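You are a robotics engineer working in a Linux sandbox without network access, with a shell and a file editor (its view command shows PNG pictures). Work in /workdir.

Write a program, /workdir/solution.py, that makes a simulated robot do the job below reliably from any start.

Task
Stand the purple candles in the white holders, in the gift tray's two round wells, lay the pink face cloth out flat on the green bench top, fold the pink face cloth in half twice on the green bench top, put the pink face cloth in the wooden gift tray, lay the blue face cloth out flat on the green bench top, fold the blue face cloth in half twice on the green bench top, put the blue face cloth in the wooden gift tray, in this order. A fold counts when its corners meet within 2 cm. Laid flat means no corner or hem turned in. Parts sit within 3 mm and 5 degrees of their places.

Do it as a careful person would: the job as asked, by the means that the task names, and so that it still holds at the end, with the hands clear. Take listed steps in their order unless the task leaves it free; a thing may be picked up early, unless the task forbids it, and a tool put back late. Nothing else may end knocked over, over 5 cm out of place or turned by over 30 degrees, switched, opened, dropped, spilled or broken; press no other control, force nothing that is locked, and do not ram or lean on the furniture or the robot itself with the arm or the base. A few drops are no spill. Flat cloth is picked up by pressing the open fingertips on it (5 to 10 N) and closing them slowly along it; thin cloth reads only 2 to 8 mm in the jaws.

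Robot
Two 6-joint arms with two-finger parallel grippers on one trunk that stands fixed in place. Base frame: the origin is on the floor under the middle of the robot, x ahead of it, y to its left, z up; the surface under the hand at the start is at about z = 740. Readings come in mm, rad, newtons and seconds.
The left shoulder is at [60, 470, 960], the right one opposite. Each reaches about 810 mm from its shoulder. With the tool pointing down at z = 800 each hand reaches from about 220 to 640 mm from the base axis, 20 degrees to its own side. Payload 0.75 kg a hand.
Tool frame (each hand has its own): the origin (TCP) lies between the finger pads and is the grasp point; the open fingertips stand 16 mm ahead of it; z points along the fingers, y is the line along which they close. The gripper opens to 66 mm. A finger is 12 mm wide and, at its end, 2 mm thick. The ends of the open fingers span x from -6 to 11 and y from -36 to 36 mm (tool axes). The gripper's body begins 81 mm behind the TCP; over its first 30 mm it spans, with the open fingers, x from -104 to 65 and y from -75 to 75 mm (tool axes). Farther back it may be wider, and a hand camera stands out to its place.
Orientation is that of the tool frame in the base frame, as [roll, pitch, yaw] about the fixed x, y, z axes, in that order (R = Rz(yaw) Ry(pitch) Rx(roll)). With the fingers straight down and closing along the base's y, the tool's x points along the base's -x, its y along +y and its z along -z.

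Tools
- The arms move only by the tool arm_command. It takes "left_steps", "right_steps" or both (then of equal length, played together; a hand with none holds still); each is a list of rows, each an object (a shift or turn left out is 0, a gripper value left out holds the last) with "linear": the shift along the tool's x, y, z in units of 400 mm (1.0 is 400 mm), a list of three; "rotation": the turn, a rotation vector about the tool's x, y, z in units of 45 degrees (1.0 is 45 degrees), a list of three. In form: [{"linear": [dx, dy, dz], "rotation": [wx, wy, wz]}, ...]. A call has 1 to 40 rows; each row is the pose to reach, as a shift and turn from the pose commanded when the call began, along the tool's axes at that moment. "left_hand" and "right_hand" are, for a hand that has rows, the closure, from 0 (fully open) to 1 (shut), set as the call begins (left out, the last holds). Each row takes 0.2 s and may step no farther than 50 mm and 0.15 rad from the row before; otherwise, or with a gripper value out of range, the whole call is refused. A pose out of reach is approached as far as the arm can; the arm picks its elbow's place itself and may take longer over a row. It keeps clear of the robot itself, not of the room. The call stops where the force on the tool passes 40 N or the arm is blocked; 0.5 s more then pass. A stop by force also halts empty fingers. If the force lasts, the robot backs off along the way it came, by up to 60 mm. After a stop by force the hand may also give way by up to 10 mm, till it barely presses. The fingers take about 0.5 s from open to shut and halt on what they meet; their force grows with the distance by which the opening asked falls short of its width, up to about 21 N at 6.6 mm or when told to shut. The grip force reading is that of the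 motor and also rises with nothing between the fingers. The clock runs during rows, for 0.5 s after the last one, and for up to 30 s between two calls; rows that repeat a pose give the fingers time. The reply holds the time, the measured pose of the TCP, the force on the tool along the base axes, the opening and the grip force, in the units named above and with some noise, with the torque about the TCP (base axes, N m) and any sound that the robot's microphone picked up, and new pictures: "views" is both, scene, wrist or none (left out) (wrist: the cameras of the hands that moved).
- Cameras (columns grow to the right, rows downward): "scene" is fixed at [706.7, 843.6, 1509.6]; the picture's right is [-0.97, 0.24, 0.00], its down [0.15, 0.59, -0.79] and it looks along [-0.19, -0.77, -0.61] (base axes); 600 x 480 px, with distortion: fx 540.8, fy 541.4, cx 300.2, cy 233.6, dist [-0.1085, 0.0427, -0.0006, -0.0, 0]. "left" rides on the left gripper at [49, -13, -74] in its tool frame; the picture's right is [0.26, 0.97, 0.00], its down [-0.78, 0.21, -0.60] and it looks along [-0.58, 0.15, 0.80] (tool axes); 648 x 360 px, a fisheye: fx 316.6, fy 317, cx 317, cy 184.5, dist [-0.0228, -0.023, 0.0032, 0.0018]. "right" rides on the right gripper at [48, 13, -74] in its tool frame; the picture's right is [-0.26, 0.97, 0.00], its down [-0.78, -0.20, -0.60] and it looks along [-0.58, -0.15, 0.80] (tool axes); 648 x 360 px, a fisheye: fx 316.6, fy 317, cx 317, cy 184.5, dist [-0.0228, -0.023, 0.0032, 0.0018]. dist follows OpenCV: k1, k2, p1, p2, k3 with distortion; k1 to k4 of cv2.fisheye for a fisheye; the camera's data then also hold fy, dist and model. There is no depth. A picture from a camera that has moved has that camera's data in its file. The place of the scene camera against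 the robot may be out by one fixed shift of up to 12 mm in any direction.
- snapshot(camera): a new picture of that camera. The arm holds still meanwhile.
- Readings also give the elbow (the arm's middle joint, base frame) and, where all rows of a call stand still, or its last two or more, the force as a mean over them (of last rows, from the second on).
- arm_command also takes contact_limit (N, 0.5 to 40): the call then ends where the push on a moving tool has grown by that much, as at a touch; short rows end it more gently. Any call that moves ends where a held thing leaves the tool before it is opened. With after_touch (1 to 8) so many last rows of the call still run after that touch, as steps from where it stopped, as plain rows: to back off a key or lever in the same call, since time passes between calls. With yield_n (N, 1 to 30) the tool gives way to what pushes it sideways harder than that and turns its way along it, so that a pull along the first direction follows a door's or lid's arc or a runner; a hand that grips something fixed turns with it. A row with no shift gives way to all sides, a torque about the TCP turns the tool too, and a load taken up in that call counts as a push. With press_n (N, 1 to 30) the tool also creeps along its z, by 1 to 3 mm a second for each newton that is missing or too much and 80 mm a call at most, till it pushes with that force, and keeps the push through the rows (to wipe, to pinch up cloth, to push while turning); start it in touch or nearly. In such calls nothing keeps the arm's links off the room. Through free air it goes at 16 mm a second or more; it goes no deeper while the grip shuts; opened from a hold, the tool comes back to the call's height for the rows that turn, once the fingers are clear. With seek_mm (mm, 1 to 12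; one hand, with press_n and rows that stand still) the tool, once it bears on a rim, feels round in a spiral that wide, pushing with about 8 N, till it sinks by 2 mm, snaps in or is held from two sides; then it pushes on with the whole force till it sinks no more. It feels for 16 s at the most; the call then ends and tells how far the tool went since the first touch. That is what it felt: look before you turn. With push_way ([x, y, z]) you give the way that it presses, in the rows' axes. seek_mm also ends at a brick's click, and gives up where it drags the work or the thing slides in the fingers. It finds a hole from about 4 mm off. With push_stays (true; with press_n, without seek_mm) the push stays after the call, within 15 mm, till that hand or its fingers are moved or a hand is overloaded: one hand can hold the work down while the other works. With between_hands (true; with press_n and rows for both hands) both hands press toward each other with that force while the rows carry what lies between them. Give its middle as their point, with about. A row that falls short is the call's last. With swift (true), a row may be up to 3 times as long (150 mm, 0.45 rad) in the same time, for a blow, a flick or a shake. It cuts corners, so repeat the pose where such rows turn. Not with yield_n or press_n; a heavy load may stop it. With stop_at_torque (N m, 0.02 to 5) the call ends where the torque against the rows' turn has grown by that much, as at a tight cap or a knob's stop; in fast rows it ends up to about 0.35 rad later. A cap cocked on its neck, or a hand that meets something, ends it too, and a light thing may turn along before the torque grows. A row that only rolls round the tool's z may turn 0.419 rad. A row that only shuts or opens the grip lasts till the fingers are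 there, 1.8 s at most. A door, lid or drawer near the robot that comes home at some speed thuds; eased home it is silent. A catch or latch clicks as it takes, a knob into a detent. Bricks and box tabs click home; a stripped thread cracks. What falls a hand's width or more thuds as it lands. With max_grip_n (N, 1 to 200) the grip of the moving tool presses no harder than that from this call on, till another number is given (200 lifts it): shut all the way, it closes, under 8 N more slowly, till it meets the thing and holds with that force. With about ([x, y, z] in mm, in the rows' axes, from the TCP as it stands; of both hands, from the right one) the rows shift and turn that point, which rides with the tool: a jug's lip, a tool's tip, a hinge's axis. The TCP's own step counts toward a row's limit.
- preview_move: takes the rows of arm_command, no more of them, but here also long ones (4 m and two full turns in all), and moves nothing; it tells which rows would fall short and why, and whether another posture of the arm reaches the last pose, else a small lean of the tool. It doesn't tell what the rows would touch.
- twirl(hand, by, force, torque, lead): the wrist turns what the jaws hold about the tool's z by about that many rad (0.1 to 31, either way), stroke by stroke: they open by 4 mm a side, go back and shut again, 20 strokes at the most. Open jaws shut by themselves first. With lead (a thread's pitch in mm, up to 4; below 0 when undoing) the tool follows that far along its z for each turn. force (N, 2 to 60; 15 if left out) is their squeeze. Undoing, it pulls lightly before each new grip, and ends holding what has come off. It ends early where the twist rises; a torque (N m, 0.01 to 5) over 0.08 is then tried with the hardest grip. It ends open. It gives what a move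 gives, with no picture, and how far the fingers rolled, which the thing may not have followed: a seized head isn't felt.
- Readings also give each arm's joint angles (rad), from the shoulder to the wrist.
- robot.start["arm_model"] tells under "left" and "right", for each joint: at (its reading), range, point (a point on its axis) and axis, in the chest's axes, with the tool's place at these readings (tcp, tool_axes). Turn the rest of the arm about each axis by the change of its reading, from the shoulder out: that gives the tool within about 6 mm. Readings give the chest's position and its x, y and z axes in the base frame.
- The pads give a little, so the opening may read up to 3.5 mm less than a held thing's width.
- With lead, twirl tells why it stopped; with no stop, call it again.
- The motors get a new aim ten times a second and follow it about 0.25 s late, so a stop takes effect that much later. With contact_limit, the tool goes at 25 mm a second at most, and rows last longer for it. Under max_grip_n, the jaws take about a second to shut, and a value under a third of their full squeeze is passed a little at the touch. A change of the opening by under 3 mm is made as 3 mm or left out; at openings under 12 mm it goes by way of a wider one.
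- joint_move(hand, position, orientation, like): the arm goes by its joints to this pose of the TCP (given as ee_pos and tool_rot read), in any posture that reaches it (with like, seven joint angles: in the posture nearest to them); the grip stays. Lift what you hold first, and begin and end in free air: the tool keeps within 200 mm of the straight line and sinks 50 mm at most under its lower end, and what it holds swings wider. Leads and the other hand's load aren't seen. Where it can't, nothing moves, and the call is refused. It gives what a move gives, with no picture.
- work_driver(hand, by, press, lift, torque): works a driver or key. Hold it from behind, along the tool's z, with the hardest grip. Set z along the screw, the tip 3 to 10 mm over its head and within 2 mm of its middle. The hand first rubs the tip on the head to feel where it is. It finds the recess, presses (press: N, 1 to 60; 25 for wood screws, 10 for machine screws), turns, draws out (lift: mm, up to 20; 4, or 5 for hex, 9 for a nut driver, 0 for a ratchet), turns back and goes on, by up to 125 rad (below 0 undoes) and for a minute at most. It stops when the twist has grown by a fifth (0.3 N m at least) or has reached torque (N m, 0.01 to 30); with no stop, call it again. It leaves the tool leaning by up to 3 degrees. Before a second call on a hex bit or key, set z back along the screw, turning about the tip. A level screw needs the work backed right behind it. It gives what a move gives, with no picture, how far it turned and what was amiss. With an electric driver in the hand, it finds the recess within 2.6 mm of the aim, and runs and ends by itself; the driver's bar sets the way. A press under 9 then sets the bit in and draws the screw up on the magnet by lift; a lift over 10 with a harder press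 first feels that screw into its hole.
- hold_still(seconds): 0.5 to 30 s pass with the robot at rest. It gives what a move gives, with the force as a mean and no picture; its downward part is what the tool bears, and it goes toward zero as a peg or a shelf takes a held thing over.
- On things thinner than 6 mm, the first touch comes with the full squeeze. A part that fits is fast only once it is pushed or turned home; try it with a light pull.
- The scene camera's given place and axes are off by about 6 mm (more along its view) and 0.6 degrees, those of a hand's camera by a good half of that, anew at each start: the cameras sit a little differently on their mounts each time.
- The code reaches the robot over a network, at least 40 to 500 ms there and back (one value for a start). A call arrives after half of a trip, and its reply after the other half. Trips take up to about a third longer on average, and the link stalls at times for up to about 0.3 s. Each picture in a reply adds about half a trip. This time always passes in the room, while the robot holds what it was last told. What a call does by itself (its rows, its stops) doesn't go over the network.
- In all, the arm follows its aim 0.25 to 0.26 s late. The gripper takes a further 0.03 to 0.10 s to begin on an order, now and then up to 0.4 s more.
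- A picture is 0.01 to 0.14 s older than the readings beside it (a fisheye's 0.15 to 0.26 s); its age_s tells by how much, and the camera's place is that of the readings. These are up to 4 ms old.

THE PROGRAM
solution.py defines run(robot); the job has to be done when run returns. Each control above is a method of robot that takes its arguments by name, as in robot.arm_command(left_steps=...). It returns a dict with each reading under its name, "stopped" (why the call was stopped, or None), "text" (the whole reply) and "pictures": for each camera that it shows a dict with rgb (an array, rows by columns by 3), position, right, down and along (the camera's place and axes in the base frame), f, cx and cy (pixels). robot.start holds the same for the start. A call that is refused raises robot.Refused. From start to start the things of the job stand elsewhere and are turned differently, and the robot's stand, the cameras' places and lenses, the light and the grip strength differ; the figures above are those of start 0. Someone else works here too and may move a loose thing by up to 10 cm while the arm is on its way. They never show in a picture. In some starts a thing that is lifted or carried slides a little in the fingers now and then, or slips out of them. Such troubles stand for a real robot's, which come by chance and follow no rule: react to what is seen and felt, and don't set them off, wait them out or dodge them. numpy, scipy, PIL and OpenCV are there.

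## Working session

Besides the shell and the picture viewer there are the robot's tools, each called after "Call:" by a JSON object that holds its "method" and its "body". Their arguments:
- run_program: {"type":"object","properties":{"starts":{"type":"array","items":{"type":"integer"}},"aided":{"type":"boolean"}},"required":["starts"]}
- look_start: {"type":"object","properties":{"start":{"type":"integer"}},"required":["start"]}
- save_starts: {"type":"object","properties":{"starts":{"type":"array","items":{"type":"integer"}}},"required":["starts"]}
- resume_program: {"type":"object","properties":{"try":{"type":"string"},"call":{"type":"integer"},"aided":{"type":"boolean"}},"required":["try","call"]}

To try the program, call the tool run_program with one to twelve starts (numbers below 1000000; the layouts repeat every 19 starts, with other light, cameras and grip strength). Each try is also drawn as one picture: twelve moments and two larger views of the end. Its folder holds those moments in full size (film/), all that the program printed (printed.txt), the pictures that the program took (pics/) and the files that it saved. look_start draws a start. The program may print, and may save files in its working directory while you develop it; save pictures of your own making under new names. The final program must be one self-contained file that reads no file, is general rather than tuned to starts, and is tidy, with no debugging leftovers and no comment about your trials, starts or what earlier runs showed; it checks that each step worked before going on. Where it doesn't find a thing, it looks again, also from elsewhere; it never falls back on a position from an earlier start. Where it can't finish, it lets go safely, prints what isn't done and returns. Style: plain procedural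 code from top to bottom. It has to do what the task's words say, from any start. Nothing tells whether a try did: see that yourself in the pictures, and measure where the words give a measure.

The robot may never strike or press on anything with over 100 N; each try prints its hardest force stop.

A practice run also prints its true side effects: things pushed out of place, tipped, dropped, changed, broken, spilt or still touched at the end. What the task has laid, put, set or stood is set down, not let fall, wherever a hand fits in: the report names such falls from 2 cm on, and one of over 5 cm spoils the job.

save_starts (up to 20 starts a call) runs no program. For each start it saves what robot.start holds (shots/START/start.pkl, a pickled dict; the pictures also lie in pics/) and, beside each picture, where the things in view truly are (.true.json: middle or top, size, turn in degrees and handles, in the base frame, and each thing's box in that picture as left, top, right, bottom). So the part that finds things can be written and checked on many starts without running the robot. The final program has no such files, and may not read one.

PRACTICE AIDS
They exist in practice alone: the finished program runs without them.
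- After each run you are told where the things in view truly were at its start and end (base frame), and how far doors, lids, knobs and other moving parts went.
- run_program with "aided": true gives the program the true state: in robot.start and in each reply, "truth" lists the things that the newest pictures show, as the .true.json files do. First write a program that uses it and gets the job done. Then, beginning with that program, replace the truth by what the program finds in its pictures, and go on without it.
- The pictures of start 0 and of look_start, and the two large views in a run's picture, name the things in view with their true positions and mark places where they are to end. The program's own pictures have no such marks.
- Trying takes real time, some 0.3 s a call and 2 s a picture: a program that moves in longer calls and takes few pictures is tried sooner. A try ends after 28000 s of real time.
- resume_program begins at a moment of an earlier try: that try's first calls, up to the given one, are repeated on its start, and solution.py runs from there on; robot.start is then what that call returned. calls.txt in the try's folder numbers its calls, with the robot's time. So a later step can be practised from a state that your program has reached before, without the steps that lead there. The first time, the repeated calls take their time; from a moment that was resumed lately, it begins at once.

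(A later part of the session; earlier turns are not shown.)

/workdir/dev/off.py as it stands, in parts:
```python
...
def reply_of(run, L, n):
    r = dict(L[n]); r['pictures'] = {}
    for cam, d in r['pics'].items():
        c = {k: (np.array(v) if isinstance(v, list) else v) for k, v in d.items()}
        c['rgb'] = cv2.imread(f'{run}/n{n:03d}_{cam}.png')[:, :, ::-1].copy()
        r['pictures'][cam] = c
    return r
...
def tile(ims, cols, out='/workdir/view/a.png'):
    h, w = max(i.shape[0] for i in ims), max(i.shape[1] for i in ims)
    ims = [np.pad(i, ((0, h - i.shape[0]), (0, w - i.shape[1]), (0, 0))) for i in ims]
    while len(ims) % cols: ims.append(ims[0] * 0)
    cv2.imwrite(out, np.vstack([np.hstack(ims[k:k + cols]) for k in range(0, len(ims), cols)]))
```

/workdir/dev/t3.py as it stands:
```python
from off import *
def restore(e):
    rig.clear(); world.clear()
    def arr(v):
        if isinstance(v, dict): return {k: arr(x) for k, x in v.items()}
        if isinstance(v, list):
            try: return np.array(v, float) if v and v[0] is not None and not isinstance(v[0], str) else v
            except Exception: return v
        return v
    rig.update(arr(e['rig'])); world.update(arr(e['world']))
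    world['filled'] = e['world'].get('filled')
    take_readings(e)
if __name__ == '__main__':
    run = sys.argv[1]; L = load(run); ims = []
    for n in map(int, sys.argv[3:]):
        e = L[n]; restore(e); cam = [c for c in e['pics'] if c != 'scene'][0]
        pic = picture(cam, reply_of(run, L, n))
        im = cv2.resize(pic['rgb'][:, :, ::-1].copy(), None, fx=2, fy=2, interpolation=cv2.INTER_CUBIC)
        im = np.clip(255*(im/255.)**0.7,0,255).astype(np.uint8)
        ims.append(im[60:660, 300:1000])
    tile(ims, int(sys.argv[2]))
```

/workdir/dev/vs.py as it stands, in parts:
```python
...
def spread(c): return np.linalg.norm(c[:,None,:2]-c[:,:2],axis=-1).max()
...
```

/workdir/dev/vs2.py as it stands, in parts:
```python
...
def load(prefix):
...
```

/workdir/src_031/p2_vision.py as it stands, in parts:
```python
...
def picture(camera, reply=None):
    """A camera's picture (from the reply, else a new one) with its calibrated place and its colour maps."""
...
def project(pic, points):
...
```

```bash
cd /workdir/dev && cat t23.py; cat show.py; python3 - <<'EOF'
from vs2 import *
F,S=load('036')
for e in S:
    if 'folds3' in e:
        print(e['run'],e['N'], e['folds3'][:,:2].astype(int).tolist())
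EOF
grep -h "in tray" ../runs/036*/dbg.txt
```

```text
from t3 import *
import vs
tag=sys.argv[1]; sel=[int(x) for x in sys.argv[3:]]
E=[e for e in vs.load('031') if tag in e]
print(len(E))
ims=[]
for k in sel:
    e=E[k]; run='../runs/'+e['run']; L=load(run); n=e['N'][tag]; restore(L[n]); pic=picture('right',reply_of(run,L,n))
    c=e[tag]+[0,0,740]
    im=cv2.resize(pic['rgb'][:,:,::-1].copy(),None,fx=2,fy=2,interpolation=cv2.INTER_CUBIC)
    for p,col in zip(project(pic,c),[(0,0,255),(0,255,255),(0,255,0),(255,0,0)]):
        cv2.circle(im,(int(p[0]*2),int(p[1]*2)),4,col,1)
    x0,y0=project(pic,c).mean(axis=0)*2
    x0=int(np.clip(x0-330,0,1296-660)); y0=int(np.clip(y0-280,0,720-440))
    im=im[y0:y0+440,x0:x0+660].copy()
    cv2.putText(im,'%d %s %d sp %d'%(k,e['run'][4:],n,vs.spread(c)),(5,20),0,0.6,(255,255,255),2)
    ims.append(im)
tile(ims,int(sys.argv[2]))
"""show.py cols width n[slr]...: pictures of the last run; scene pictures are cut to the cloth"""
import sys, glob, cv2, numpy as np
R=sorted(glob.glob('/workdir/runs/*'))[-1]; args=sys.argv[1:]
if not args[0].isdigit(): R='/workdir/runs/'+args.pop(0)
cols,w=int(args[0]),int(args[1]); ims=[]
for a in args[2:]:
    cam={'s':'scene','l':'left','r':'right'}[a[-1]]; im=cv2.imread(f'{R}/n{int(a[:-1]):03d}_{cam}.png')
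    if cam=='scene':
        f=cv2.GaussianBlur(im,(0,0),2).astype(float)+8; m=(f[...,2]>1.15*f[...,1])&(f[...,0]>1.02*f[...,1])&(f[...,1]>70)
        n,lab,st,ce=cv2.connectedComponentsWithStats(m.astype(np.uint8)); cx,cy=ce[1+st[1:,4].argmax()] if n>1 else (300,240)
        x=int(np.clip(cx-117,0,600-234)); y=int(np.clip(cy-65,0,480-130)); im=im[y:y+130,x:x+234]
    else: im=np.clip(255*(im/255.)**0.75,0,255).astype(np.uint8)
    im=cv2.resize(im,(w,w*360//648),interpolation=cv2.INTER_CUBIC if cam=='scene' else cv2.INTER_AREA); cv2.putText(im,a,(3,15),0,.5,(0,255,255),1); ims.append(im)
while len(ims)%cols: ims.append(ims[0]*0)
cv2.imwrite('/workdir/view/a.png',np.vstack([np.hstack(ims[k:k+cols]) for k in range(0,len(ims),cols)]))
036_start20 {'sc': 239, 'scooped': 239, 'lifted': 240, 'hung': 241, 'over': 242, 'folds3': 246, 'check3y': 247, 'check3d': 248} [[498, -181], [553, -327], [543, -323], [521, -315]]
036_start20 {'sc': 386, 'scooped': 386, 'lifted': 387, 'hung': 388, 'over': 389, 'folds3': 393, 'check3y': 394, 'check3d': 395} [[520, -330], [516, -334], [522, -343], [521, -330]]
036_start35 {'sc': 344, 'scooped': 344, 'lifted': 345, 'hung': 346, 'over': 347, 'folds3': 351, 'check3y': 352, 'check3d': 353} [[510, -239], [527, -256], [531, -247], [526, -232]]
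036_start36 {'sc': 302, 'scooped': 302, 'lifted': 303, 'hung': 304, 'over': 305, 'folds3': 309, 'check3y': 310, 'check3d': 311} [[521, -362], [529, -370], [539, -343], [531, -328]]
036_start100 {'sc': 271, 'scooped': 271, 'lifted': 272, 'hung': 273, 'over': 274, 'folds3': 278, 'check3y': 279, 'check3d': 280} [[541, -348], [559, -363], [552, -350], [546, -336]]
036_start100 {'sc': 402, 'scooped': 402, 'lifted': 403, 'hung': 404, 'over': 405, 'folds3': 409, 'check3y': 410, 'check3d': 411} [[531, -355], [543, -371], [537, -360], [526, -344]]
036_start114 {'sc': 233, 'scooped': 233, 'lifted': 234, 'hung': 235, 'over': 236, 'folds3': 240, 'check3y': 241, 'check3d': 242} [[524, -361], [538, -371], [544, -355], [534, -342]]
036_start114 {'sc': 370, 'scooped': 370, 'lifted': 371, 'hung': 372, 'over': 373, 'folds3': 377, 'check3y': 378, 'check3d': 379} [[522, -362], [535, -372], [535, -348], [531, -335]]
036_start134 {'sc': 220, 'scooped': 220, 'lifted': 221, 'hung': 222, 'over': 223, 'folds3': 227, 'check3y': 228, 'check3d': 229} [[516, -353], [523, -359], [535, -342], [517, -327]]
036_start134 {'sc': 386, 'scooped': 386, 'lifted': 387, 'hung': 388, 'over': 389, 'folds3': 393, 'check3y': 394, 'check3d': 395} [[515, -344], [534, -357], [536, -333], [531, -323]]
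036_start138 {'sc': 235, 'scooped': 235, 'lifted': 236, 'hung': 237, 'over': 238, 'folds3': 242, 'check3y': 243, 'check3d': 244} [[537, -361], [530, -346], [529, -346], [521, -331]]
036_start143 {'sc': 256, 'scooped': 256, 'lifted': 257, 'hung': 258, 'over': 259, 'folds3': 263, 'check3y': 264, 'check3d': 265} [[528, -314], [522, -297], [527, -313], [516, -294]]
036_start144 {'sc': 245, 'scooped': 245, 'lifted': 246, 'hung': 247, 'over': 248, 'folds3': 252, 'check3y': 253, 'check3d': 254} [[533, -329], [522, -339], [513, -338], [512, -319]]
036_start146 {'sc': 268, 'scooped': 268, 'lifted': 269, 'hung': 270, 'over': 271, 'folds3': 275, 'check3y': 276, 'check3d': 277} [[536, -352], [540, -368], [540, -358], [529, -342]]
036_start146 {'sc': 405, 'scooped': 405, 'lifted': 406, 'hung': 407, 'over': 408, 'folds3': 412, 'check3y': 413, 'check3d': 414} [[522, -351], [530, -365], [543, -361], [531, -342]]
036_start164 {'sc': 227, 'scooped': 227, 'lifted': 228, 'hung': 229, 'over': 230, 'folds3': 234, 'check3y': 235, 'check3d': 236} [[534, -393], [544, -420], [540, -409], [530, -390]]
036_start164 {'sc': 388, 'scooped': 388, 'lifted': 389, 'hung': 390, 'over': 391, 'folds3': 395, 'check3y': 396, 'check3d': 397} [[537, -387], [536, -399], [543, -397], [531, -379]]
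036_start176 {'sc': 252, 'scooped': 252, 'lifted': 253, 'hung': 254, 'over': 255, 'folds3': 259, 'check3y': 260, 'check3d': 261} [[513, -350], [527, -367], [540, -359], [526, -342]]
036_start176 {'sc': 387, 'scooped': 387, 'lifted': 388, 'hung': 389, 'over': 390, 'folds3': 394, 'check3y': 395, 'check3d': 396} [[530, -352], [537, -356], [548, -359], [533, -347]]
[278 600s] in tray [127.5 142.4] misfit 11 [6.1 2.9]
[409 926s] in tray [125.6 140.5] misfit 13 [-13.   -5.1]
[240 476s] in tray [132.7 147.6] misfit 14 [-9.6 -7.9]
[377 796s] in tray [135.9 137. ] misfit 18 [-10.5  -6.7]
[227 492s] in tray [129.6 147.5] misfit 11 [-24.2   4.2]
[393 920s] in tray [134.5 150.2] misfit 27 [-23.9   9. ]
[242 519s] in tray [127.4 140.9] misfit 12 [-11.7  -9.4]
[263 585s] in tray [137.3 137.7] misfit 17 [-16.6  -8.4]
[252 544s] in tray [128.1 139.3] misfit 20 [-17.3  11.9]
[275 572s] in tray [131.7 142.3] misfit 12 [-6.8 -1.2]
[412 902s] in tray [143.5 141.3] misfit 21 [-13.5  -0.2]
[234 518s] in tray [127.8 131.7] misfit 10 [-6.1 -7.4]
[395 921s] in tray [125.  132.1] misfit 25 [-7.3 -8.7]
[259 525s] in tray [147.4 141.9] misfit 19 [-21.4  -2.6]
[394 848s] in tray [135.  135.1] misfit 13 [-11.1  -2.3]
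[246 530s] in tray [136.6 176.4] misfit 24 [-11.8  40.2]
[393 918s] in tray [131.9 147.7] misfit 24 [-33.6  12.3]
[351 735s] in tray [128.8 122.9] misfit 15 [-21.1   7.5]
[309 702s] in tray [132.7 126. ] misfit 11 [-9.2 -9.7]
```

```bash
cd /workdir && python3 dev/show.py 036_start146 3 600 268r 269r 270r 270s 271s 272r 275s 276r 277r 2>&1 || ls runs/036_start146 | grep -E "n2(6|7)"
```

```text
[ WARN:0@0.009] global loadsave.cpp:275 findDecoder imread_('/workdir/runs/036_start146/n268_right.png'): can't open/read file: check file path/integrity
Traceback (most recent call last):
  File "/workdir/dev/show.py", line 12, in <module>
    else: im=np.clip(255*(im/255.)**0.75,0,255).astype(np.uint8)
                          ~~^~~~~
TypeError: unsupported operand type(s) for /: 'NoneType' and 'float'
n260_scene.png
n261_right.png
n262_right.png
n263_right.png
n269_right.png
n270_right.png
n270_scene.png
n271_scene.png
n272_right.png
n275_scene.png
n276_right.png
n277_right.png
```

```bash
cd /workdir && python3 dev/show.py 036_start146 3 600 263r 269r 270r 270s 271s 272r 275s 276r 277r
```

```text
(no output)
```

View /workdir/view/a.png

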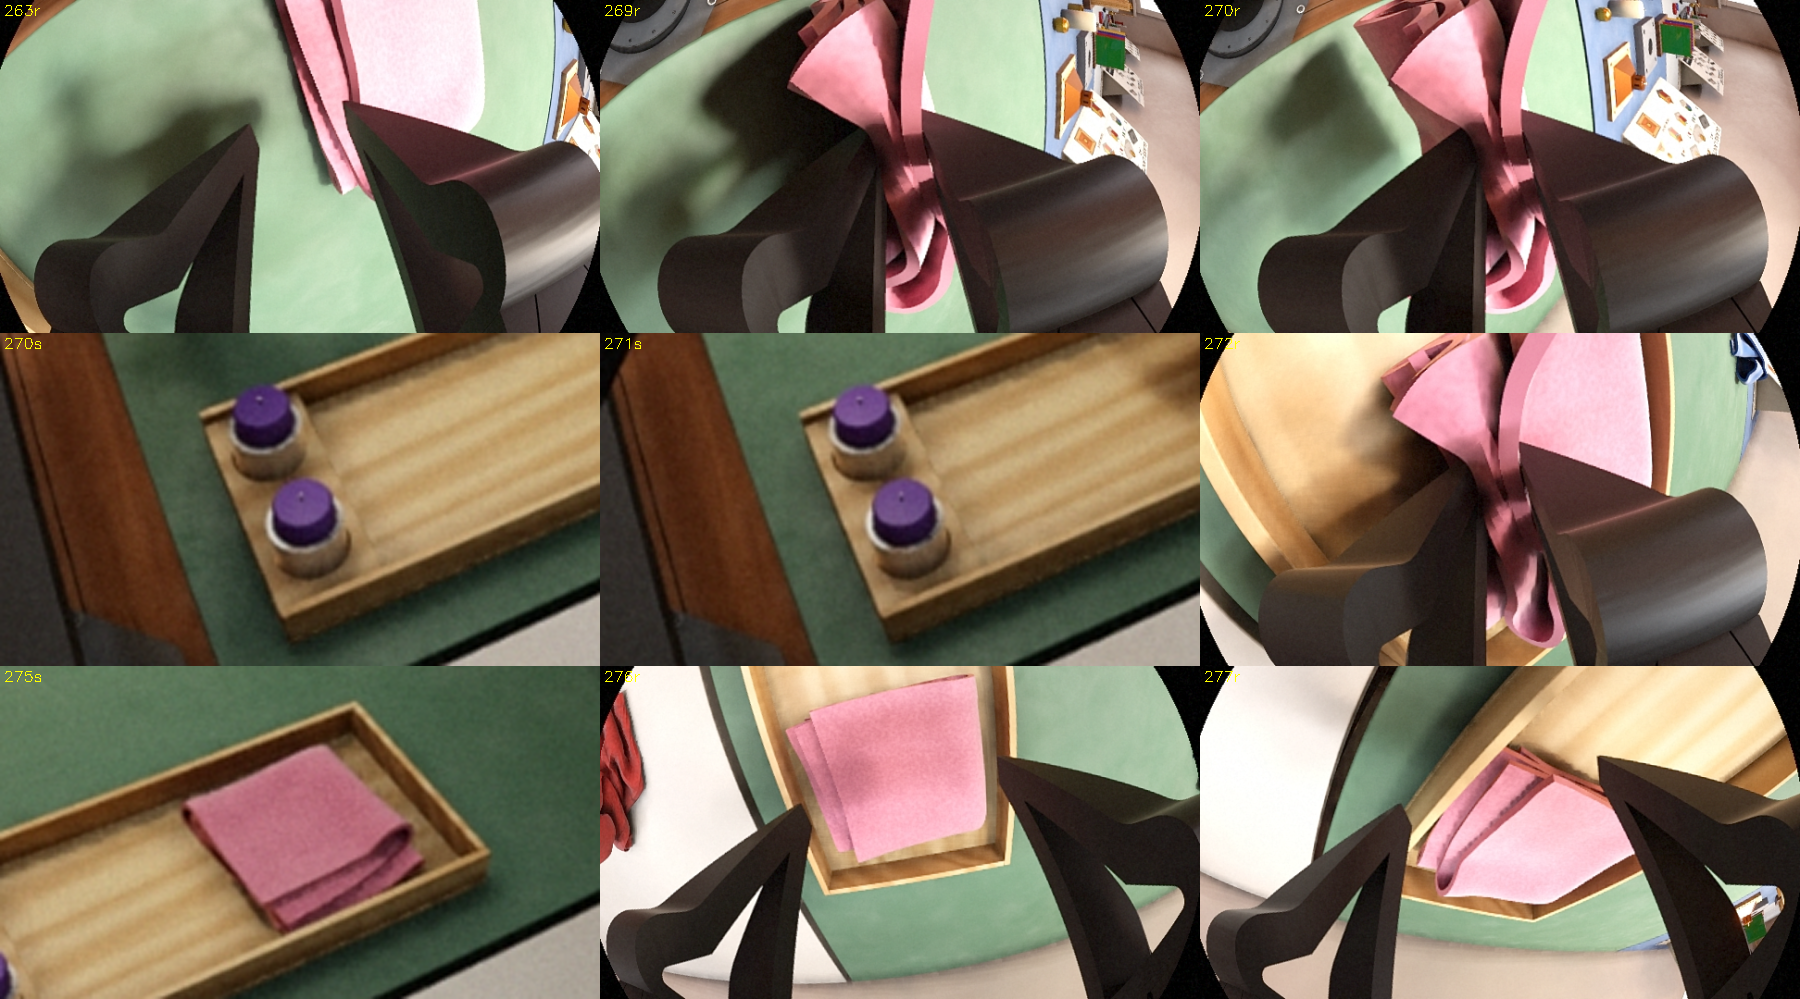

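```bash
cd /workdir/dev && cat > t31.py <<'EOF'
from t3 import *
from vs2 import load as ld, spread
F,S=ld('036')
E=[e for e in S if 'lifted' in e]
E.sort(key=lambda e:e['lifted'][:,2].min())
ims=[]
for e in E[:16]:
    run='../runs/'+e['run']; n=e['N']['lifted']
    im=cv2.imread(f'{run}/n{n:03d}_right.png'); im=np.clip(255*(im/255.)**0.75,0,255).astype(np.uint8)
    im=cv2.resize(im,(486,270),interpolation=cv2.INTER_AREA)
    cv2.putText(im,'%s %d %s %s'%(e['run'][9:],n,e['V']['s3'],e['lifted'][:,2].astype(int).tolist()),(5,260),0,0.55,(0,255,255),1)
    ims.append(im)
tile(ims,4)
EOF
python3 t31.py; grep -n "def tile" -A8 t3.py
```

```text
(no output)
```

View /workdir/view/a.png

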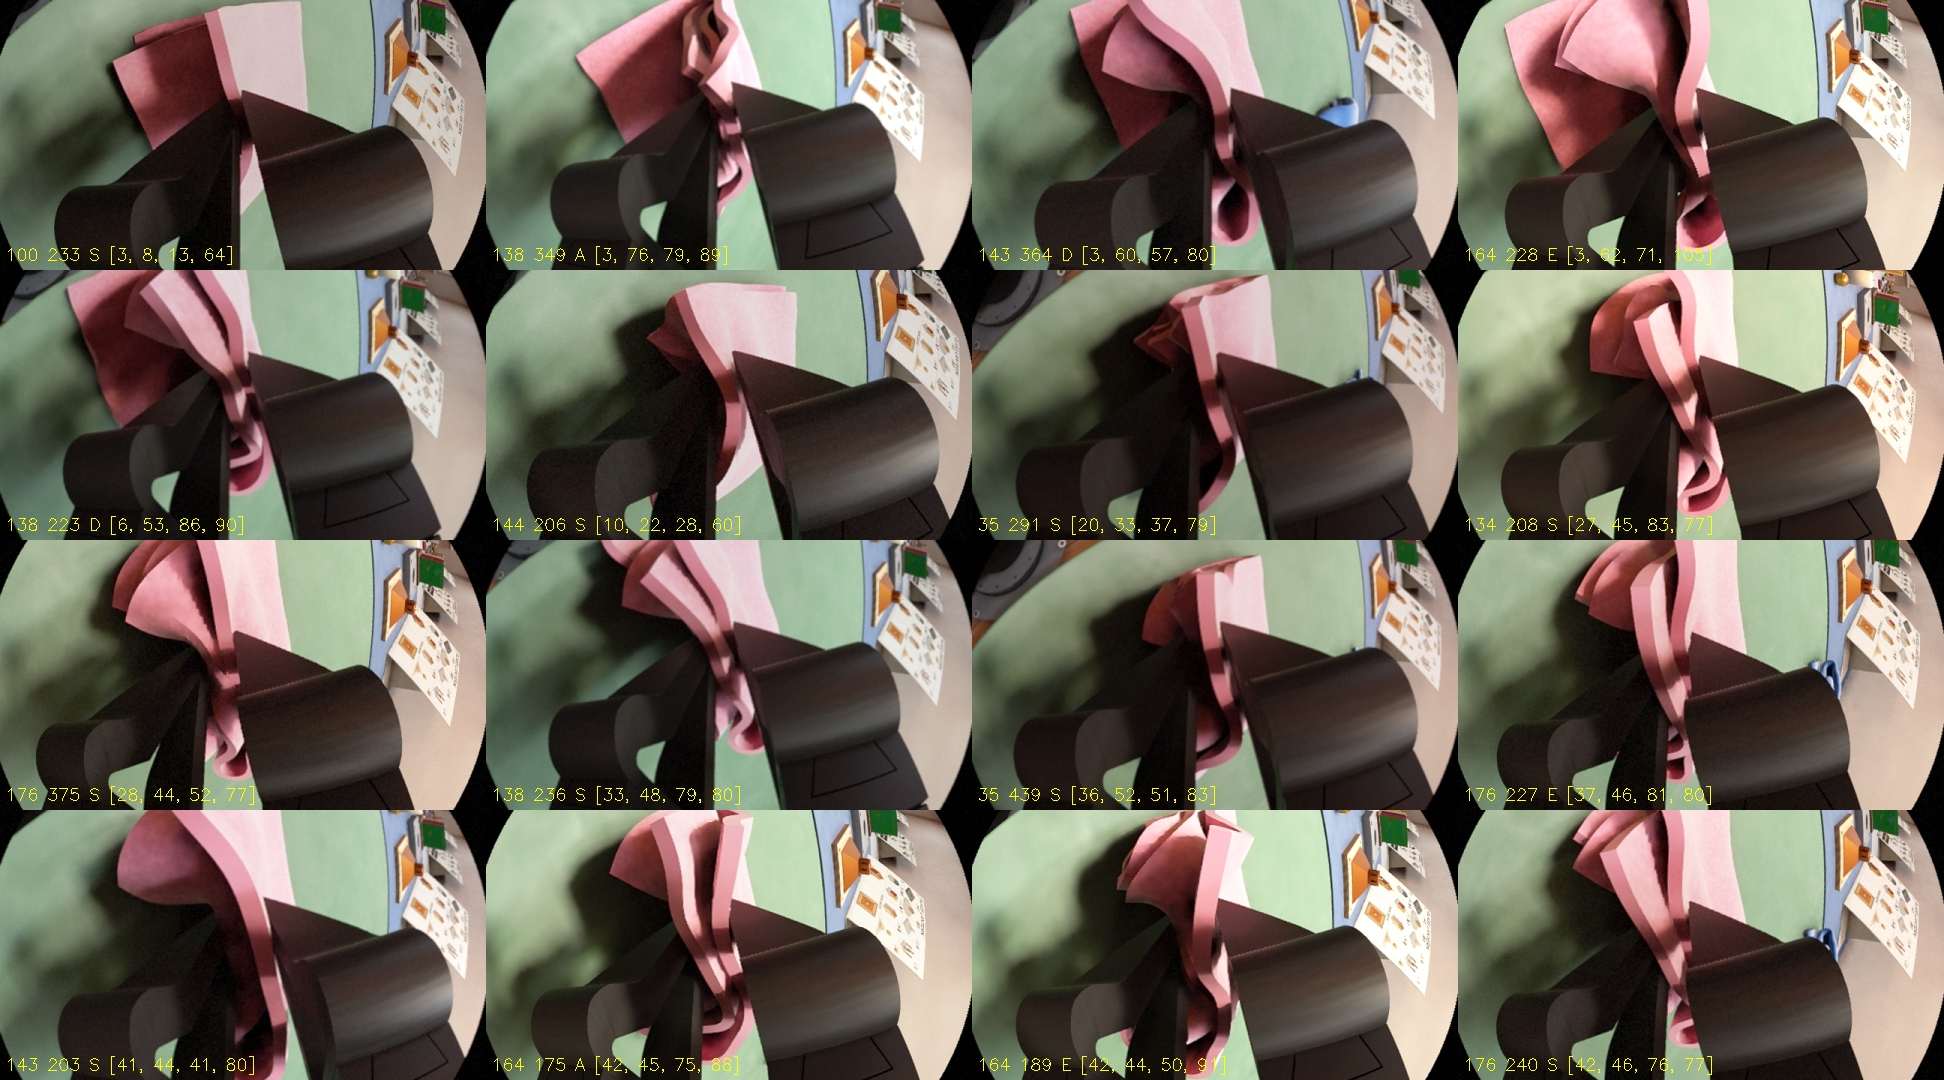

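```bash
cd /workdir/dev && cat > t32.py <<'EOF'
from t3 import *
import vs2
tag=sys.argv[2]; sel=[int(x) for x in sys.argv[4:]]
F,S=vs2.load(sys.argv[1])
E=[e for e in F+S if tag in e]
print(len(E))
ims=[]
for k in sel:
    e=E[k]; run='../runs/'+e['run']; L=load(run); n=e['N'][tag]; restore(L[n]); pic=picture('right',reply_of(run,L,n))
    c=e[tag]+[0,0,740]; Z=3
    im=cv2.resize(pic['rgb'][:,:,::-1].copy(),None,fx=Z,fy=Z,interpolation=cv2.INTER_CUBIC)
    for p,col in zip(project(pic,c),[(0,0,255),(0,255,255),(0,255,0),(255,0,0)]):
        cv2.circle(im,(int(p[0]*Z),int(p[1]*Z)),4,col,1)
    x0,y0=project(pic,c).mean(axis=0)*Z
    x0=int(np.clip(x0-200,0,648*Z-480)); y0=int(np.clip(y0-140,0,360*Z-360))
    im=im[y0:y0+360,x0:x0+480].copy()
    cv2.putText(im,'%d %s %d sp %d'%(k,e['run'][9:],n,vs2.spread(c)),(5,350),0,0.6,(255,255,255),2)
    ims.append(im)
tile(ims,int(sys.argv[3]))
EOF
python3 t32.py 036 check3d 4 1 2 3 4 5 6 7 8 9 10 11 12
```

```text
19
```

View /workdir/view/a.png

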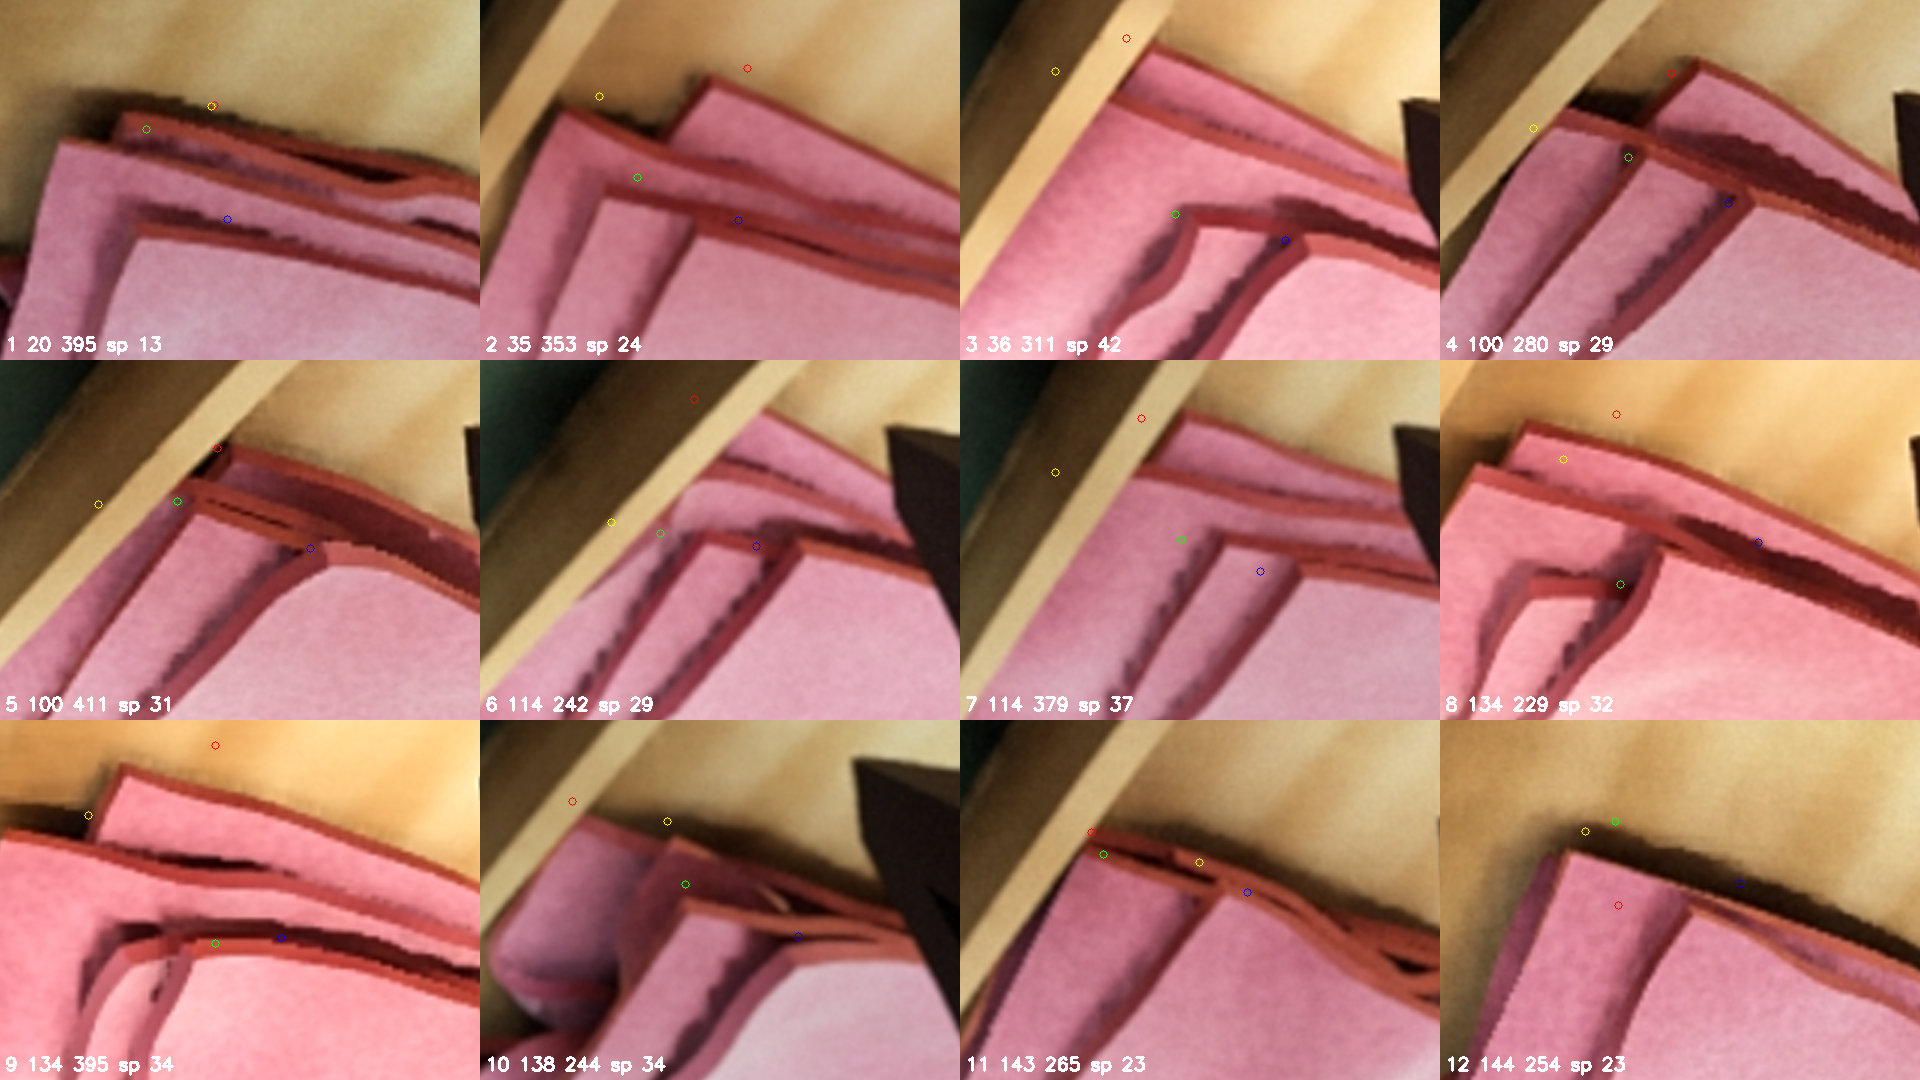

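```bash
cd /workdir/dev && cat > t33.py <<'EOF'
from vs2 import *
np.set_printoptions(precision=2, suppress=True, linewidth=200)
F,S=load('036')
cen=lambda c:(c[:,:2]-c[:,:2].mean(0)).ravel()
A=[];B=[];first=[];E=[]
prev=None
for e in S:
    isfirst = any(f['run']==e['run'] and 'folds2' in f and np.all(f['folds2']==e['before']) for f in F)
    if 'lifted' not in e or e['lifted'][:,2].min()<30 or 'folds2' not in e: continue
    A.append(cen(e['before'])); B.append(cen(e['folds2'])); first.append(isfirst); E.append(e)
A=np.array(A);B=np.array(B);first=np.array(first)
print('first',first.sum(),(B-A)[first].mean(0),(B-A)[first].std(0))
print('later',(B-A)[~first].mean(0),(B-A)[~first].std(0))
for k in range(8):
    p=np.polyfit(A[:,k],B[:,k],1); print(k,p,np.std(B[:,k]-np.polyval(p,A[:,k])))
print(np.corrcoef((B-A).T))
for e,f in zip(E,first):
    if f: print(e['run'],e['V']['s3'],e['V']['t'],e['V']['inset3'],e['V']['f3'],(e['folds2']-e['before']).astype(int).tolist(),int(spread(e['before'])),int(spread(e['folds2'])))
EOF
python3 t33.py
```

```text
first 19 [ 0.76  1.75  0.08 -3.51  1.13  0.38 -1.97  1.38] [2.73 3.11 1.33 1.79 1.32 1.52 1.88 2.35]
later [-2.17  0.3   0.44 -2.02  1.22  0.35  0.51  1.37] [2.37 2.99 1.57 2.24 1.7  1.89 1.71 2.62]
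0 [ 0.96 -1.4 ] 2.8115609388395275
1 [0.9  1.16] 3.070888701862301
2 [0.83 0.17] 1.4342190416726905
3 [ 0.93 -2.6 ] 2.2037742898871078
4 [0.96 1.35] 1.5858492813927685
5 [1.01 0.43] 1.7897348525130088
6 [ 0.73 -0.47] 1.9053528257535897
7 [0.93 1.78] 2.5294109129191824
[[ 1.    0.04 -0.38  0.15 -0.65 -0.12 -0.57 -0.1 ]
 [ 0.04  1.   -0.29  0.04 -0.08 -0.78  0.21 -0.7 ]
 [-0.38 -0.29  1.   -0.01  0.15  0.41 -0.32  0.07]
 [ 0.15  0.04 -0.01  1.   -0.21 -0.4  -0.04 -0.64]
 [-0.65 -0.08  0.15 -0.21  1.    0.18  0.01  0.16]
 [-0.12 -0.78  0.41 -0.4   0.18  1.   -0.27  0.59]
 [-0.57  0.21 -0.32 -0.04  0.01 -0.27  1.   -0.04]
 [-0.1  -0.7   0.07 -0.64  0.16  0.59 -0.04  1.  ]]
036_start20 A B 36.0 4.0 [[-3, -16, 1], [4, -24, -3], [5, -18, -3], [4, -19, -4]] 22 24
036_start36 D A 48.0 7.0 [[2, -14, 0], [1, -17, 0], [0, -8, -1], [-4, -7, -4]] 14 15
036_start100 A B 36.0 7.0 [[0, -7, -2], [4, -15, -4], [4, -11, -5], [1, -10, -5]] 12 18
036_start100 D B 48.0 7.0 [[7, -19, 0], [3, -21, 0], [5, -15, 2], [0, -12, -3]] 15 16
036_start114 A A 48.0 4.0 [[10, -4, 0], [6, -8, -1], [6, -5, 0], [6, -5, -2]] 18 18
036_start114 A B 36.0 7.0 [[1, -16, 0], [1, -19, -4], [-2, -13, -3], [-4, -12, 1]] 12 15
036_start134 E A 36.0 7.0 [[8, 4, 1], [1, -1, -7], [4, 2, 0], [-3, 5, -3]] 16 18
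036_start134 A A 36.0 7.0 [[-7, -2, 1], [-7, -16, -2], [-2, -12, 8], [-2, -12, 4]] 13 23
036_start138 E B 36.0 4.0 [[1, -5, -2], [1, -13, -5], [0, -8, -7], [-2, -8, -3]] 21 23
036_start138 D B 48.0 4.0 [[1, 1, 0], [0, -2, -2], [5, -6, -7], [-1, -7, -2]] 17 24
036_start143 S A 48.0 7.0 [[-1, -16, 0], [-3, -16, -1], [-1, -11, 0], [-6, -8, -1]] 21 16
036_start143 E B 36.0 7.0 [[-2, 4, 0], [-2, -2, -1], [2, -3, -3], [-3, -3, -2]] 23 30
036_start144 E B 36.0 7.0 [[-1, 20, 0], [3, 9, 2], [2, 12, -2], [-1, 12, 0]] 18 18
036_start146 E A 48.0 7.0 [[8, -5, -1], [4, -7, -1], [4, -5, -2], [-1, -2, -1]] 14 15
036_start146 A A 48.0 4.0 [[1, -17, 0], [1, -19, -2], [3, -17, -3], [1, -17, -2]] 19 19
036_start164 A A 48.0 7.0 [[6, -6, 0], [3, -12, -3], [3, -9, -3], [1, -7, -4]] 10 12
036_start164 A A 36.0 4.0 [[6, -1, -1], [2, -6, -2], [2, -2, -5], [0, -2, -3]] 18 19
036_start176 D B 48.0 7.0 [[4, -11, 0], [2, -19, 0], [4, -10, -2], [2, -9, -4]] 18 20
036_start176 E B 48.0 4.0 [[-2, -2, 0], [2, -4, -3], [2, 1, -1], [-1, 4, -1]] 19 23
```

```bash
cd /workdir/dev && cat > t34.py <<'EOF'
import json,sys,numpy as np
np.set_printoptions(precision=2, suppress=True, linewidth=200)
def show(run,a,b):
    L=[json.loads(l) for l in open(f'../runs/{run}/log.jsonl')]
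    for n in range(a,b+1):
        e=L[n]; print(n,'%.1f'%e['clock'],{k:v for k,v in e['kw'].items() if k not in('push_way','views')},np.round(e['right_ee_pos']),'F',e['right_wrist_force'],'T',e['right_torque'],'W',e['right_width'],np.array(e['right_joint angles']),(e['stopped'] or '')[:150])
show('036_start100',213,219); print(); show('036_start114',203,208); print(); show('036_start176',328,334); print(); show('036_start146',210,215)
EOF
python3 t34.py
```

```text
213 456.8 {'press_n': 7.0, 'right_steps': 6} [321.  49. 761.] F [-3.1, -6.7, 11.0] T [-0.2, -0.03, 0.04] W 50.4 [1.07 0.86 0.   1.28 0.14 0.7  1.16] Traceback (most recent call last):
  File "/workdir/dev/t34.py", line 7, in <module>
    show('036_start100',213,219); print(); show('036_start114',203,208); print(); show('036_start176',328,334); print(); show('036_start146',210,215)
    ~~~~^^^^^^^^^^^^^^^^^^^^^^^^
  File "/workdir/dev/t34.py", line 6, in show
    e=L[n]; print(n,'%.1f'%e['clock'],{k:v for k,v in e['kw'].items() if k not in('push_way','views')},np.round(e['right_ee_pos']),'F',e['right_wrist_force'],'T',e['right_torque'],'W',e['right_width'],np.array(e['right_joint angles']),(e['stopped'] or '')[:150])
                           ~^^^^^^^^^
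KeyError: 'clock'
```

```bash
cd /workdir/dev && sed -i "s/e=L\[n\]; print/e=L[n]\n        if 'clock' not in e: continue\n        print/" t34.py && python3 t34.py
```

```text
213 456.8 {'press_n': 7.0, 'right_steps': 6} [321.  49. 761.] F [-3.1, -6.7, 11.0] T [-0.2, -0.03, 0.04] W 50.4 [1.07 0.86 0.   1.28 0.14 0.7  1.16] 
215 458.2 {'press_n': 7.0, 'right_steps': 3, 'right_hand': 0.4321596985972611} [327.  55. 762.] F [3.3, 4.1, 1.3] T [-0.17, 0.19, 0.07] W 37.5 [1.06 0.83 0.   1.37 0.26 0.51 1.04] 
216 459.5 {'press_n': 7.0, 'right_steps': 3, 'right_hand': 0.5666560713310578} [328.  56. 760.] F [-2.0, -4.4, 12.7] T [-0.43, 0.31, 0.24] W 28.8 [1.03 0.81 0.   1.51 0.71 0.3  0.59] 
217 460.9 {'press_n': 7.0, 'right_steps': 3, 'right_hand': 0.6564913924619808} [328.  59. 760.] F [-0.2, -1.5, 0.7] T [0.21, 0.21, 0.08] W 22.2 [ 1.01  0.81  0.    1.6   1.68  0.27 -0.47] stopped in row 3 (right hand): the force on the tool passed its limit at 40 N (the readings are from after the stop); the commanded pose is now the me
218 463.4 {'press_n': 7.0, 'right_steps': 4, 'right_hand': 1.0} [329.  63. 758.] F [-5.2, -7.4, 12.3] T [-0.02, 0.02, -0.16] W 9.3 [ 1.01  0.82  0.    1.59  1.77  0.27 -0.57] 
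219 465.2 {'right_steps': 6} [325.  72. 811.] F [-0.3, 1.0, -6.5] T [0.04, -0.03, -0.28] W 9.0 [1.03 0.72 0.   1.56 1.16 0.27 0.07] 

203 397.1 {'right_steps': 6, 'right_hand': 0.1733046748058339} [332.  28. 761.] F [-7.3, -12.7, 7.8] T [-0.31, 0.08, 0.05] W 54.7 [0.99 0.83 0.   1.36 0.38 0.68 0.69] 
204 398.9 {'press_n': 4.0, 'right_steps': 6} [332.  28. 761.] F [-8.9, -12.5, 9.2] T [-0.33, 0.06, 0.07] W 54.7 [0.99 0.83 0.   1.35 0.38 0.68 0.69] 
205 400.3 {'press_n': 4.0, 'right_steps': 4, 'right_hand': 0.45097966872747164} [342.  42. 763.] F [4.9, 5.5, -0.3] T [-0.11, 0.21, 0.25] W 35.6 [0.94 0.82 0.   1.48 0.93 0.47 0.14] 
206 402.0 {'press_n': 4.0, 'right_steps': 3, 'right_hand': 0.6677013303111923} [342.  46. 758.] F [-4.6, -11.6, 23.6] T [-0.31, 0.01, 0.09] W 22.0 [ 0.92  0.84  0.    1.53  1.34  0.48 -0.26] 
207 402.8 {'press_n': 4.0, 'right_steps': 4, 'right_hand': 1.0} [342.  47. 759.] F [-2.0, -0.2, 1.7] T [0.02, -0.13, -0.23] W 8.6 [ 0.92  0.84  0.    1.52  1.34  0.48 -0.26] stopped in row 1 (right hand): the force on the tool passed its limit at 40 N (the readings are from after the stop); the commanded pose is now the me
208 404.6 {'right_steps': 6} [339.  59. 820.] F [-0.2, 0.4, -8.2] T [-0.01, -0.17, -0.29] W 8.3 [0.94 0.73 0.   1.49 1.06 0.52 0.07] 

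328 706.9 {'right_steps': 4, 'right_hand': 0.5454545454545454} [380.  16. 795.] F [-9.2, -12.8, 2.6] T [0.18, -0.11, -0.12] W 29.9 [0.93 0.8  0.   1.27 0.24 0.77 0.91] 
329 709.1 {'right_steps': 6, 'right_hand': 0.026404616580767093} [356.  51. 764.] F [-4.4, -7.2, 6.5] T [-0.34, 0.08, 0.06] W 64.0 [1.01 0.91 0.   1.16 0.21 0.76 0.98] 
330 710.9 {'press_n': 4.0, 'right_steps': 6} [356.  51. 764.] F [-7.0, -10.9, 7.8] T [-0.29, -0.01, 0.03] W 64.3 [1.01 0.91 0.   1.16 0.21 0.76 0.98] 
332 712.3 {'press_n': 4.0, 'right_steps': 3, 'right_hand': 0.32699296016627843} [361.  55. 763.] F [-7.7, -11.1, 2.0] T [0.18, -0.05, -0.05] W 44.4 [0.98 0.89 0.   1.25 0.36 0.61 0.83] stopped in row 3 (right hand): the force on the tool passed its limit at 40 N (the readings are from after the stop); the commanded pose is now the me
333 713.8 {'press_n': 4.0, 'right_steps': 4, 'right_hand': 0.5820268416929175} [364.  71. 763.] F [2.0, 2.9, 2.9] T [-0.08, 0.07, 0.23] W 26.3 [0.96 0.88 0.   1.41 1.17 0.35 0.04] 
334 716.1 {'press_n': 4.0, 'right_steps': 4, 'right_hand': 1.0} [364.  72. 756.] F [-4.5, -7.4, 9.1] T [0.16, 0.09, 0.08] W 12.8 [ 0.95  0.9   0.    1.41  1.22  0.35 -0.01] 

210 425.8 {'right_steps': 6, 'right_hand': 0.026404616580767093} [312.  21. 767.] F [-7.1, -14.2, 13.0] T [-0.65, 0.23, 0.14] W 65.1 [1.05 0.76 0.   1.47 0.23 0.6  1.04] 
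211 427.5 {'press_n': 7.0, 'right_steps': 6} [312.  22. 767.] F [-8.6, -13.7, 10.8] T [-0.31, -0.04, 0.0] W 65.5 [1.05 0.76 0.   1.46 0.23 0.6  1.04] 
213 429.6 {'press_n': 7.0, 'right_steps': 4, 'right_hand': 0.32699296016627843} [322.  37. 769.] F [3.5, 6.0, 0.2] T [-0.21, 0.15, 0.2] W 45.1 [1.03 0.75 0.   1.56 0.6  0.35 0.67] 
214 431.4 {'press_n': 7.0, 'right_steps': 3, 'right_hand': 0.5820268416929175} [318.  40. 762.] F [-3.8, -4.9, 10.6] T [-0.13, -0.07, -0.12] W 27.3 [ 1.    0.76  0.    1.69  1.66  0.28 -0.39] 
215 433.6 {'press_n': 7.0, 'right_steps': 4, 'right_hand': 1.0} [318.  41. 758.] F [-4.7, -6.5, 11.7] T [0.22, 0.2, 0.07] W 9.1 [ 1.    0.77  0.    1.69  1.73  0.29 -0.45] 
```

```bash
cd /workdir/dev && cat > t35.py <<'EOF'
from vs2 import *
import vs
np.set_printoptions(precision=1, suppress=True, linewidth=200)
F,S=load('036')
a=np.array([np.r_[e['folds2'][[2,3],0].min()-e['folds2'][[0,1],0].min(), e['folds2'][3,1]-e['folds2'][[0,1],1].min()] for e in F if 'folds2' in e])
print('F2 own',a.mean(0),a.std(0)); print(a.T)
r=np.random.default_rng(0); N=200000
def sim(b1,b2,bx,s1=(4.2,3.5),s2=(4,4.5),st=(2,3)):
    y=r.normal(size=N)*s1[1]*0.9
    eR=np.c_[r.normal(size=N)*s1[0]+bx,b1+y+r.normal(size=N)*1.5]; eL=np.c_[r.normal(size=N)*s1[0]+bx,b1-3+y+r.normal(size=N)*1.5]
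    nr=np.zeros((N,2)); fr=eR
    nl=np.c_[np.minimum(0,fr[:,0])-np.minimum(0,eL[:,0])+r.normal(size=N)*s2[0], np.minimum(0,fr[:,1])+b2+r.normal(size=N)*s2[1]]
    fl=nl+np.c_[eL[:,0],-19.5-eL[:,1]+r.normal(size=N)*2.2]
    c=np.stack([nr,fr,fl,nl],1)+r.normal(size=(N,4,2))*st[0]
    c[:,2:,1]+=r.normal(size=(N,1))*st[1]
    sp=np.linalg.norm(c[:,:,None]-c[:,None],axis=-1).max((1,2))
    m=c[:,3]-c.min(1)+r.normal(size=(N,2))*1.5
    return sp,m,eR,eL
for kw in ({},dict(s1=(3,3),s2=(3,3.5),st=(1.7,2.2))):
  for b1 in (-4,-6,-8):
    for b2 in (4,7,10):
        sp,m,eR,eL=sim(b1,b2,0,**kw)
        s='b1 %d b2 %d  P %.2f |'%(b1,b2,(sp<=20).mean())
        for T in (19,17,15):
            ok=np.linalg.norm(m,axis=1)<T; s+=' T%d acc %.2f bad %.3f |'%(T,ok.mean(),(sp[ok]>20).mean())
        ok=(np.linalg.norm(m,axis=1)<17)&(m[:,1]>3); s+=' win acc %.2f bad %.3f'%(ok.mean(),(sp[ok]>20).mean())
        print(s)
EOF
python3 t35.py
```

```text
F2 own [3.1 2.9] [3.9 4.7]
[[ 6.  4.  5.  3.  7.  1. -1.  3.  2.  8. 10.  8.  7. -3.  0. -6. -2.  4.  5.  5.  2.  0.]
 [ 4. -3.  2.  4.  3.  7.  2.  6.  8.  6.  6. -3.  3. -4. -8. 12. -3. -2.  4.  5.  6.  8.]]
b1 -4 b2 4  P 0.74 | T19 acc 0.83 bad 0.180 | T17 acc 0.72 bad 0.158 | T15 acc 0.57 bad 0.140 | win acc 0.70 bad 0.160
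b1 -4 b2 7  P 0.80 | T19 acc 0.82 bad 0.101 | T17 acc 0.69 bad 0.082 | T15 acc 0.53 bad 0.072 | win acc 0.67 bad 0.083
b1 -4 b2 10  P 0.80 | T19 acc 0.77 bad 0.064 | T17 acc 0.63 bad 0.045 | T15 acc 0.47 bad 0.037 | win acc 0.62 bad 0.045
b1 -6 b2 4  P 0.78 | T19 acc 0.90 bad 0.177 | T17 acc 0.82 bad 0.164 | T15 acc 0.69 bad 0.153 | win acc 0.77 bad 0.167
b1 -6 b2 7  P 0.84 | T19 acc 0.88 bad 0.100 | T17 acc 0.78 bad 0.089 | T15 acc 0.64 bad 0.081 | win acc 0.75 bad 0.090
b1 -6 b2 10  P 0.84 | T19 acc 0.83 bad 0.062 | T17 acc 0.71 bad 0.049 | T15 acc 0.55 bad 0.043 | win acc 0.69 bad 0.049
b1 -8 b2 4  P 0.79 | T19 acc 0.94 bad 0.183 | T17 acc 0.88 bad 0.176 | T15 acc 0.78 bad 0.167 | win acc 0.80 bad 0.177
b1 -8 b2 7  P 0.86 | T19 acc 0.92 bad 0.105 | T17 acc 0.84 bad 0.098 | T15 acc 0.72 bad 0.093 | win acc 0.79 bad 0.098
b1 -8 b2 10  P 0.86 | T19 acc 0.86 bad 0.065 | T17 acc 0.76 bad 0.055 | T15 acc 0.62 bad 0.051 | win acc 0.73 bad 0.055
b1 -4 b2 4  P 0.84 | T19 acc 0.89 bad 0.107 | T17 acc 0.78 bad 0.089 | T15 acc 0.63 bad 0.074 | win acc 0.77 bad 0.091
b1 -4 b2 7  P 0.90 | T19 acc 0.88 bad 0.041 | T17 acc 0.77 bad 0.030 | T15 acc 0.61 bad 0.024 | win acc 0.76 bad 0.031
b1 -4 b2 10  P 0.91 | T19 acc 0.85 bad 0.020 | T17 acc 0.72 bad 0.010 | T15 acc 0.54 bad 0.007 | win acc 0.71 bad 0.010
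b1 -6 b2 4  P 0.87 | T19 acc 0.95 bad 0.107 | T17 acc 0.88 bad 0.096 | T15 acc 0.77 bad 0.085 | win acc 0.85 bad 0.098
b1 -6 b2 7  P 0.93 | T19 acc 0.94 bad 0.041 | T17 acc 0.86 bad 0.035 | T15 acc 0.73 bad 0.030 | win acc 0.84 bad 0.035
b1 -6 b2 10  P 0.94 | T19 acc 0.91 bad 0.018 | T17 acc 0.80 bad 0.012 | T15 acc 0.65 bad 0.009 | win acc 0.79 bad 0.012
b1 -8 b2 4  P 0.88 | T19 acc 0.98 bad 0.111 | T17 acc 0.94 bad 0.105 | T15 acc 0.86 bad 0.097 | win acc 0.87 bad 0.109
b1 -8 b2 7  P 0.94 | T19 acc 0.97 bad 0.043 | T17 acc 0.92 bad 0.040 | T15 acc 0.82 bad 0.036 | win acc 0.88 bad 0.040
b1 -8 b2 10  P 0.95 | T19 acc 0.93 bad 0.018 | T17 acc 0.85 bad 0.014 | T15 acc 0.72 bad 0.012 | win acc 0.83 bad 0.014
```

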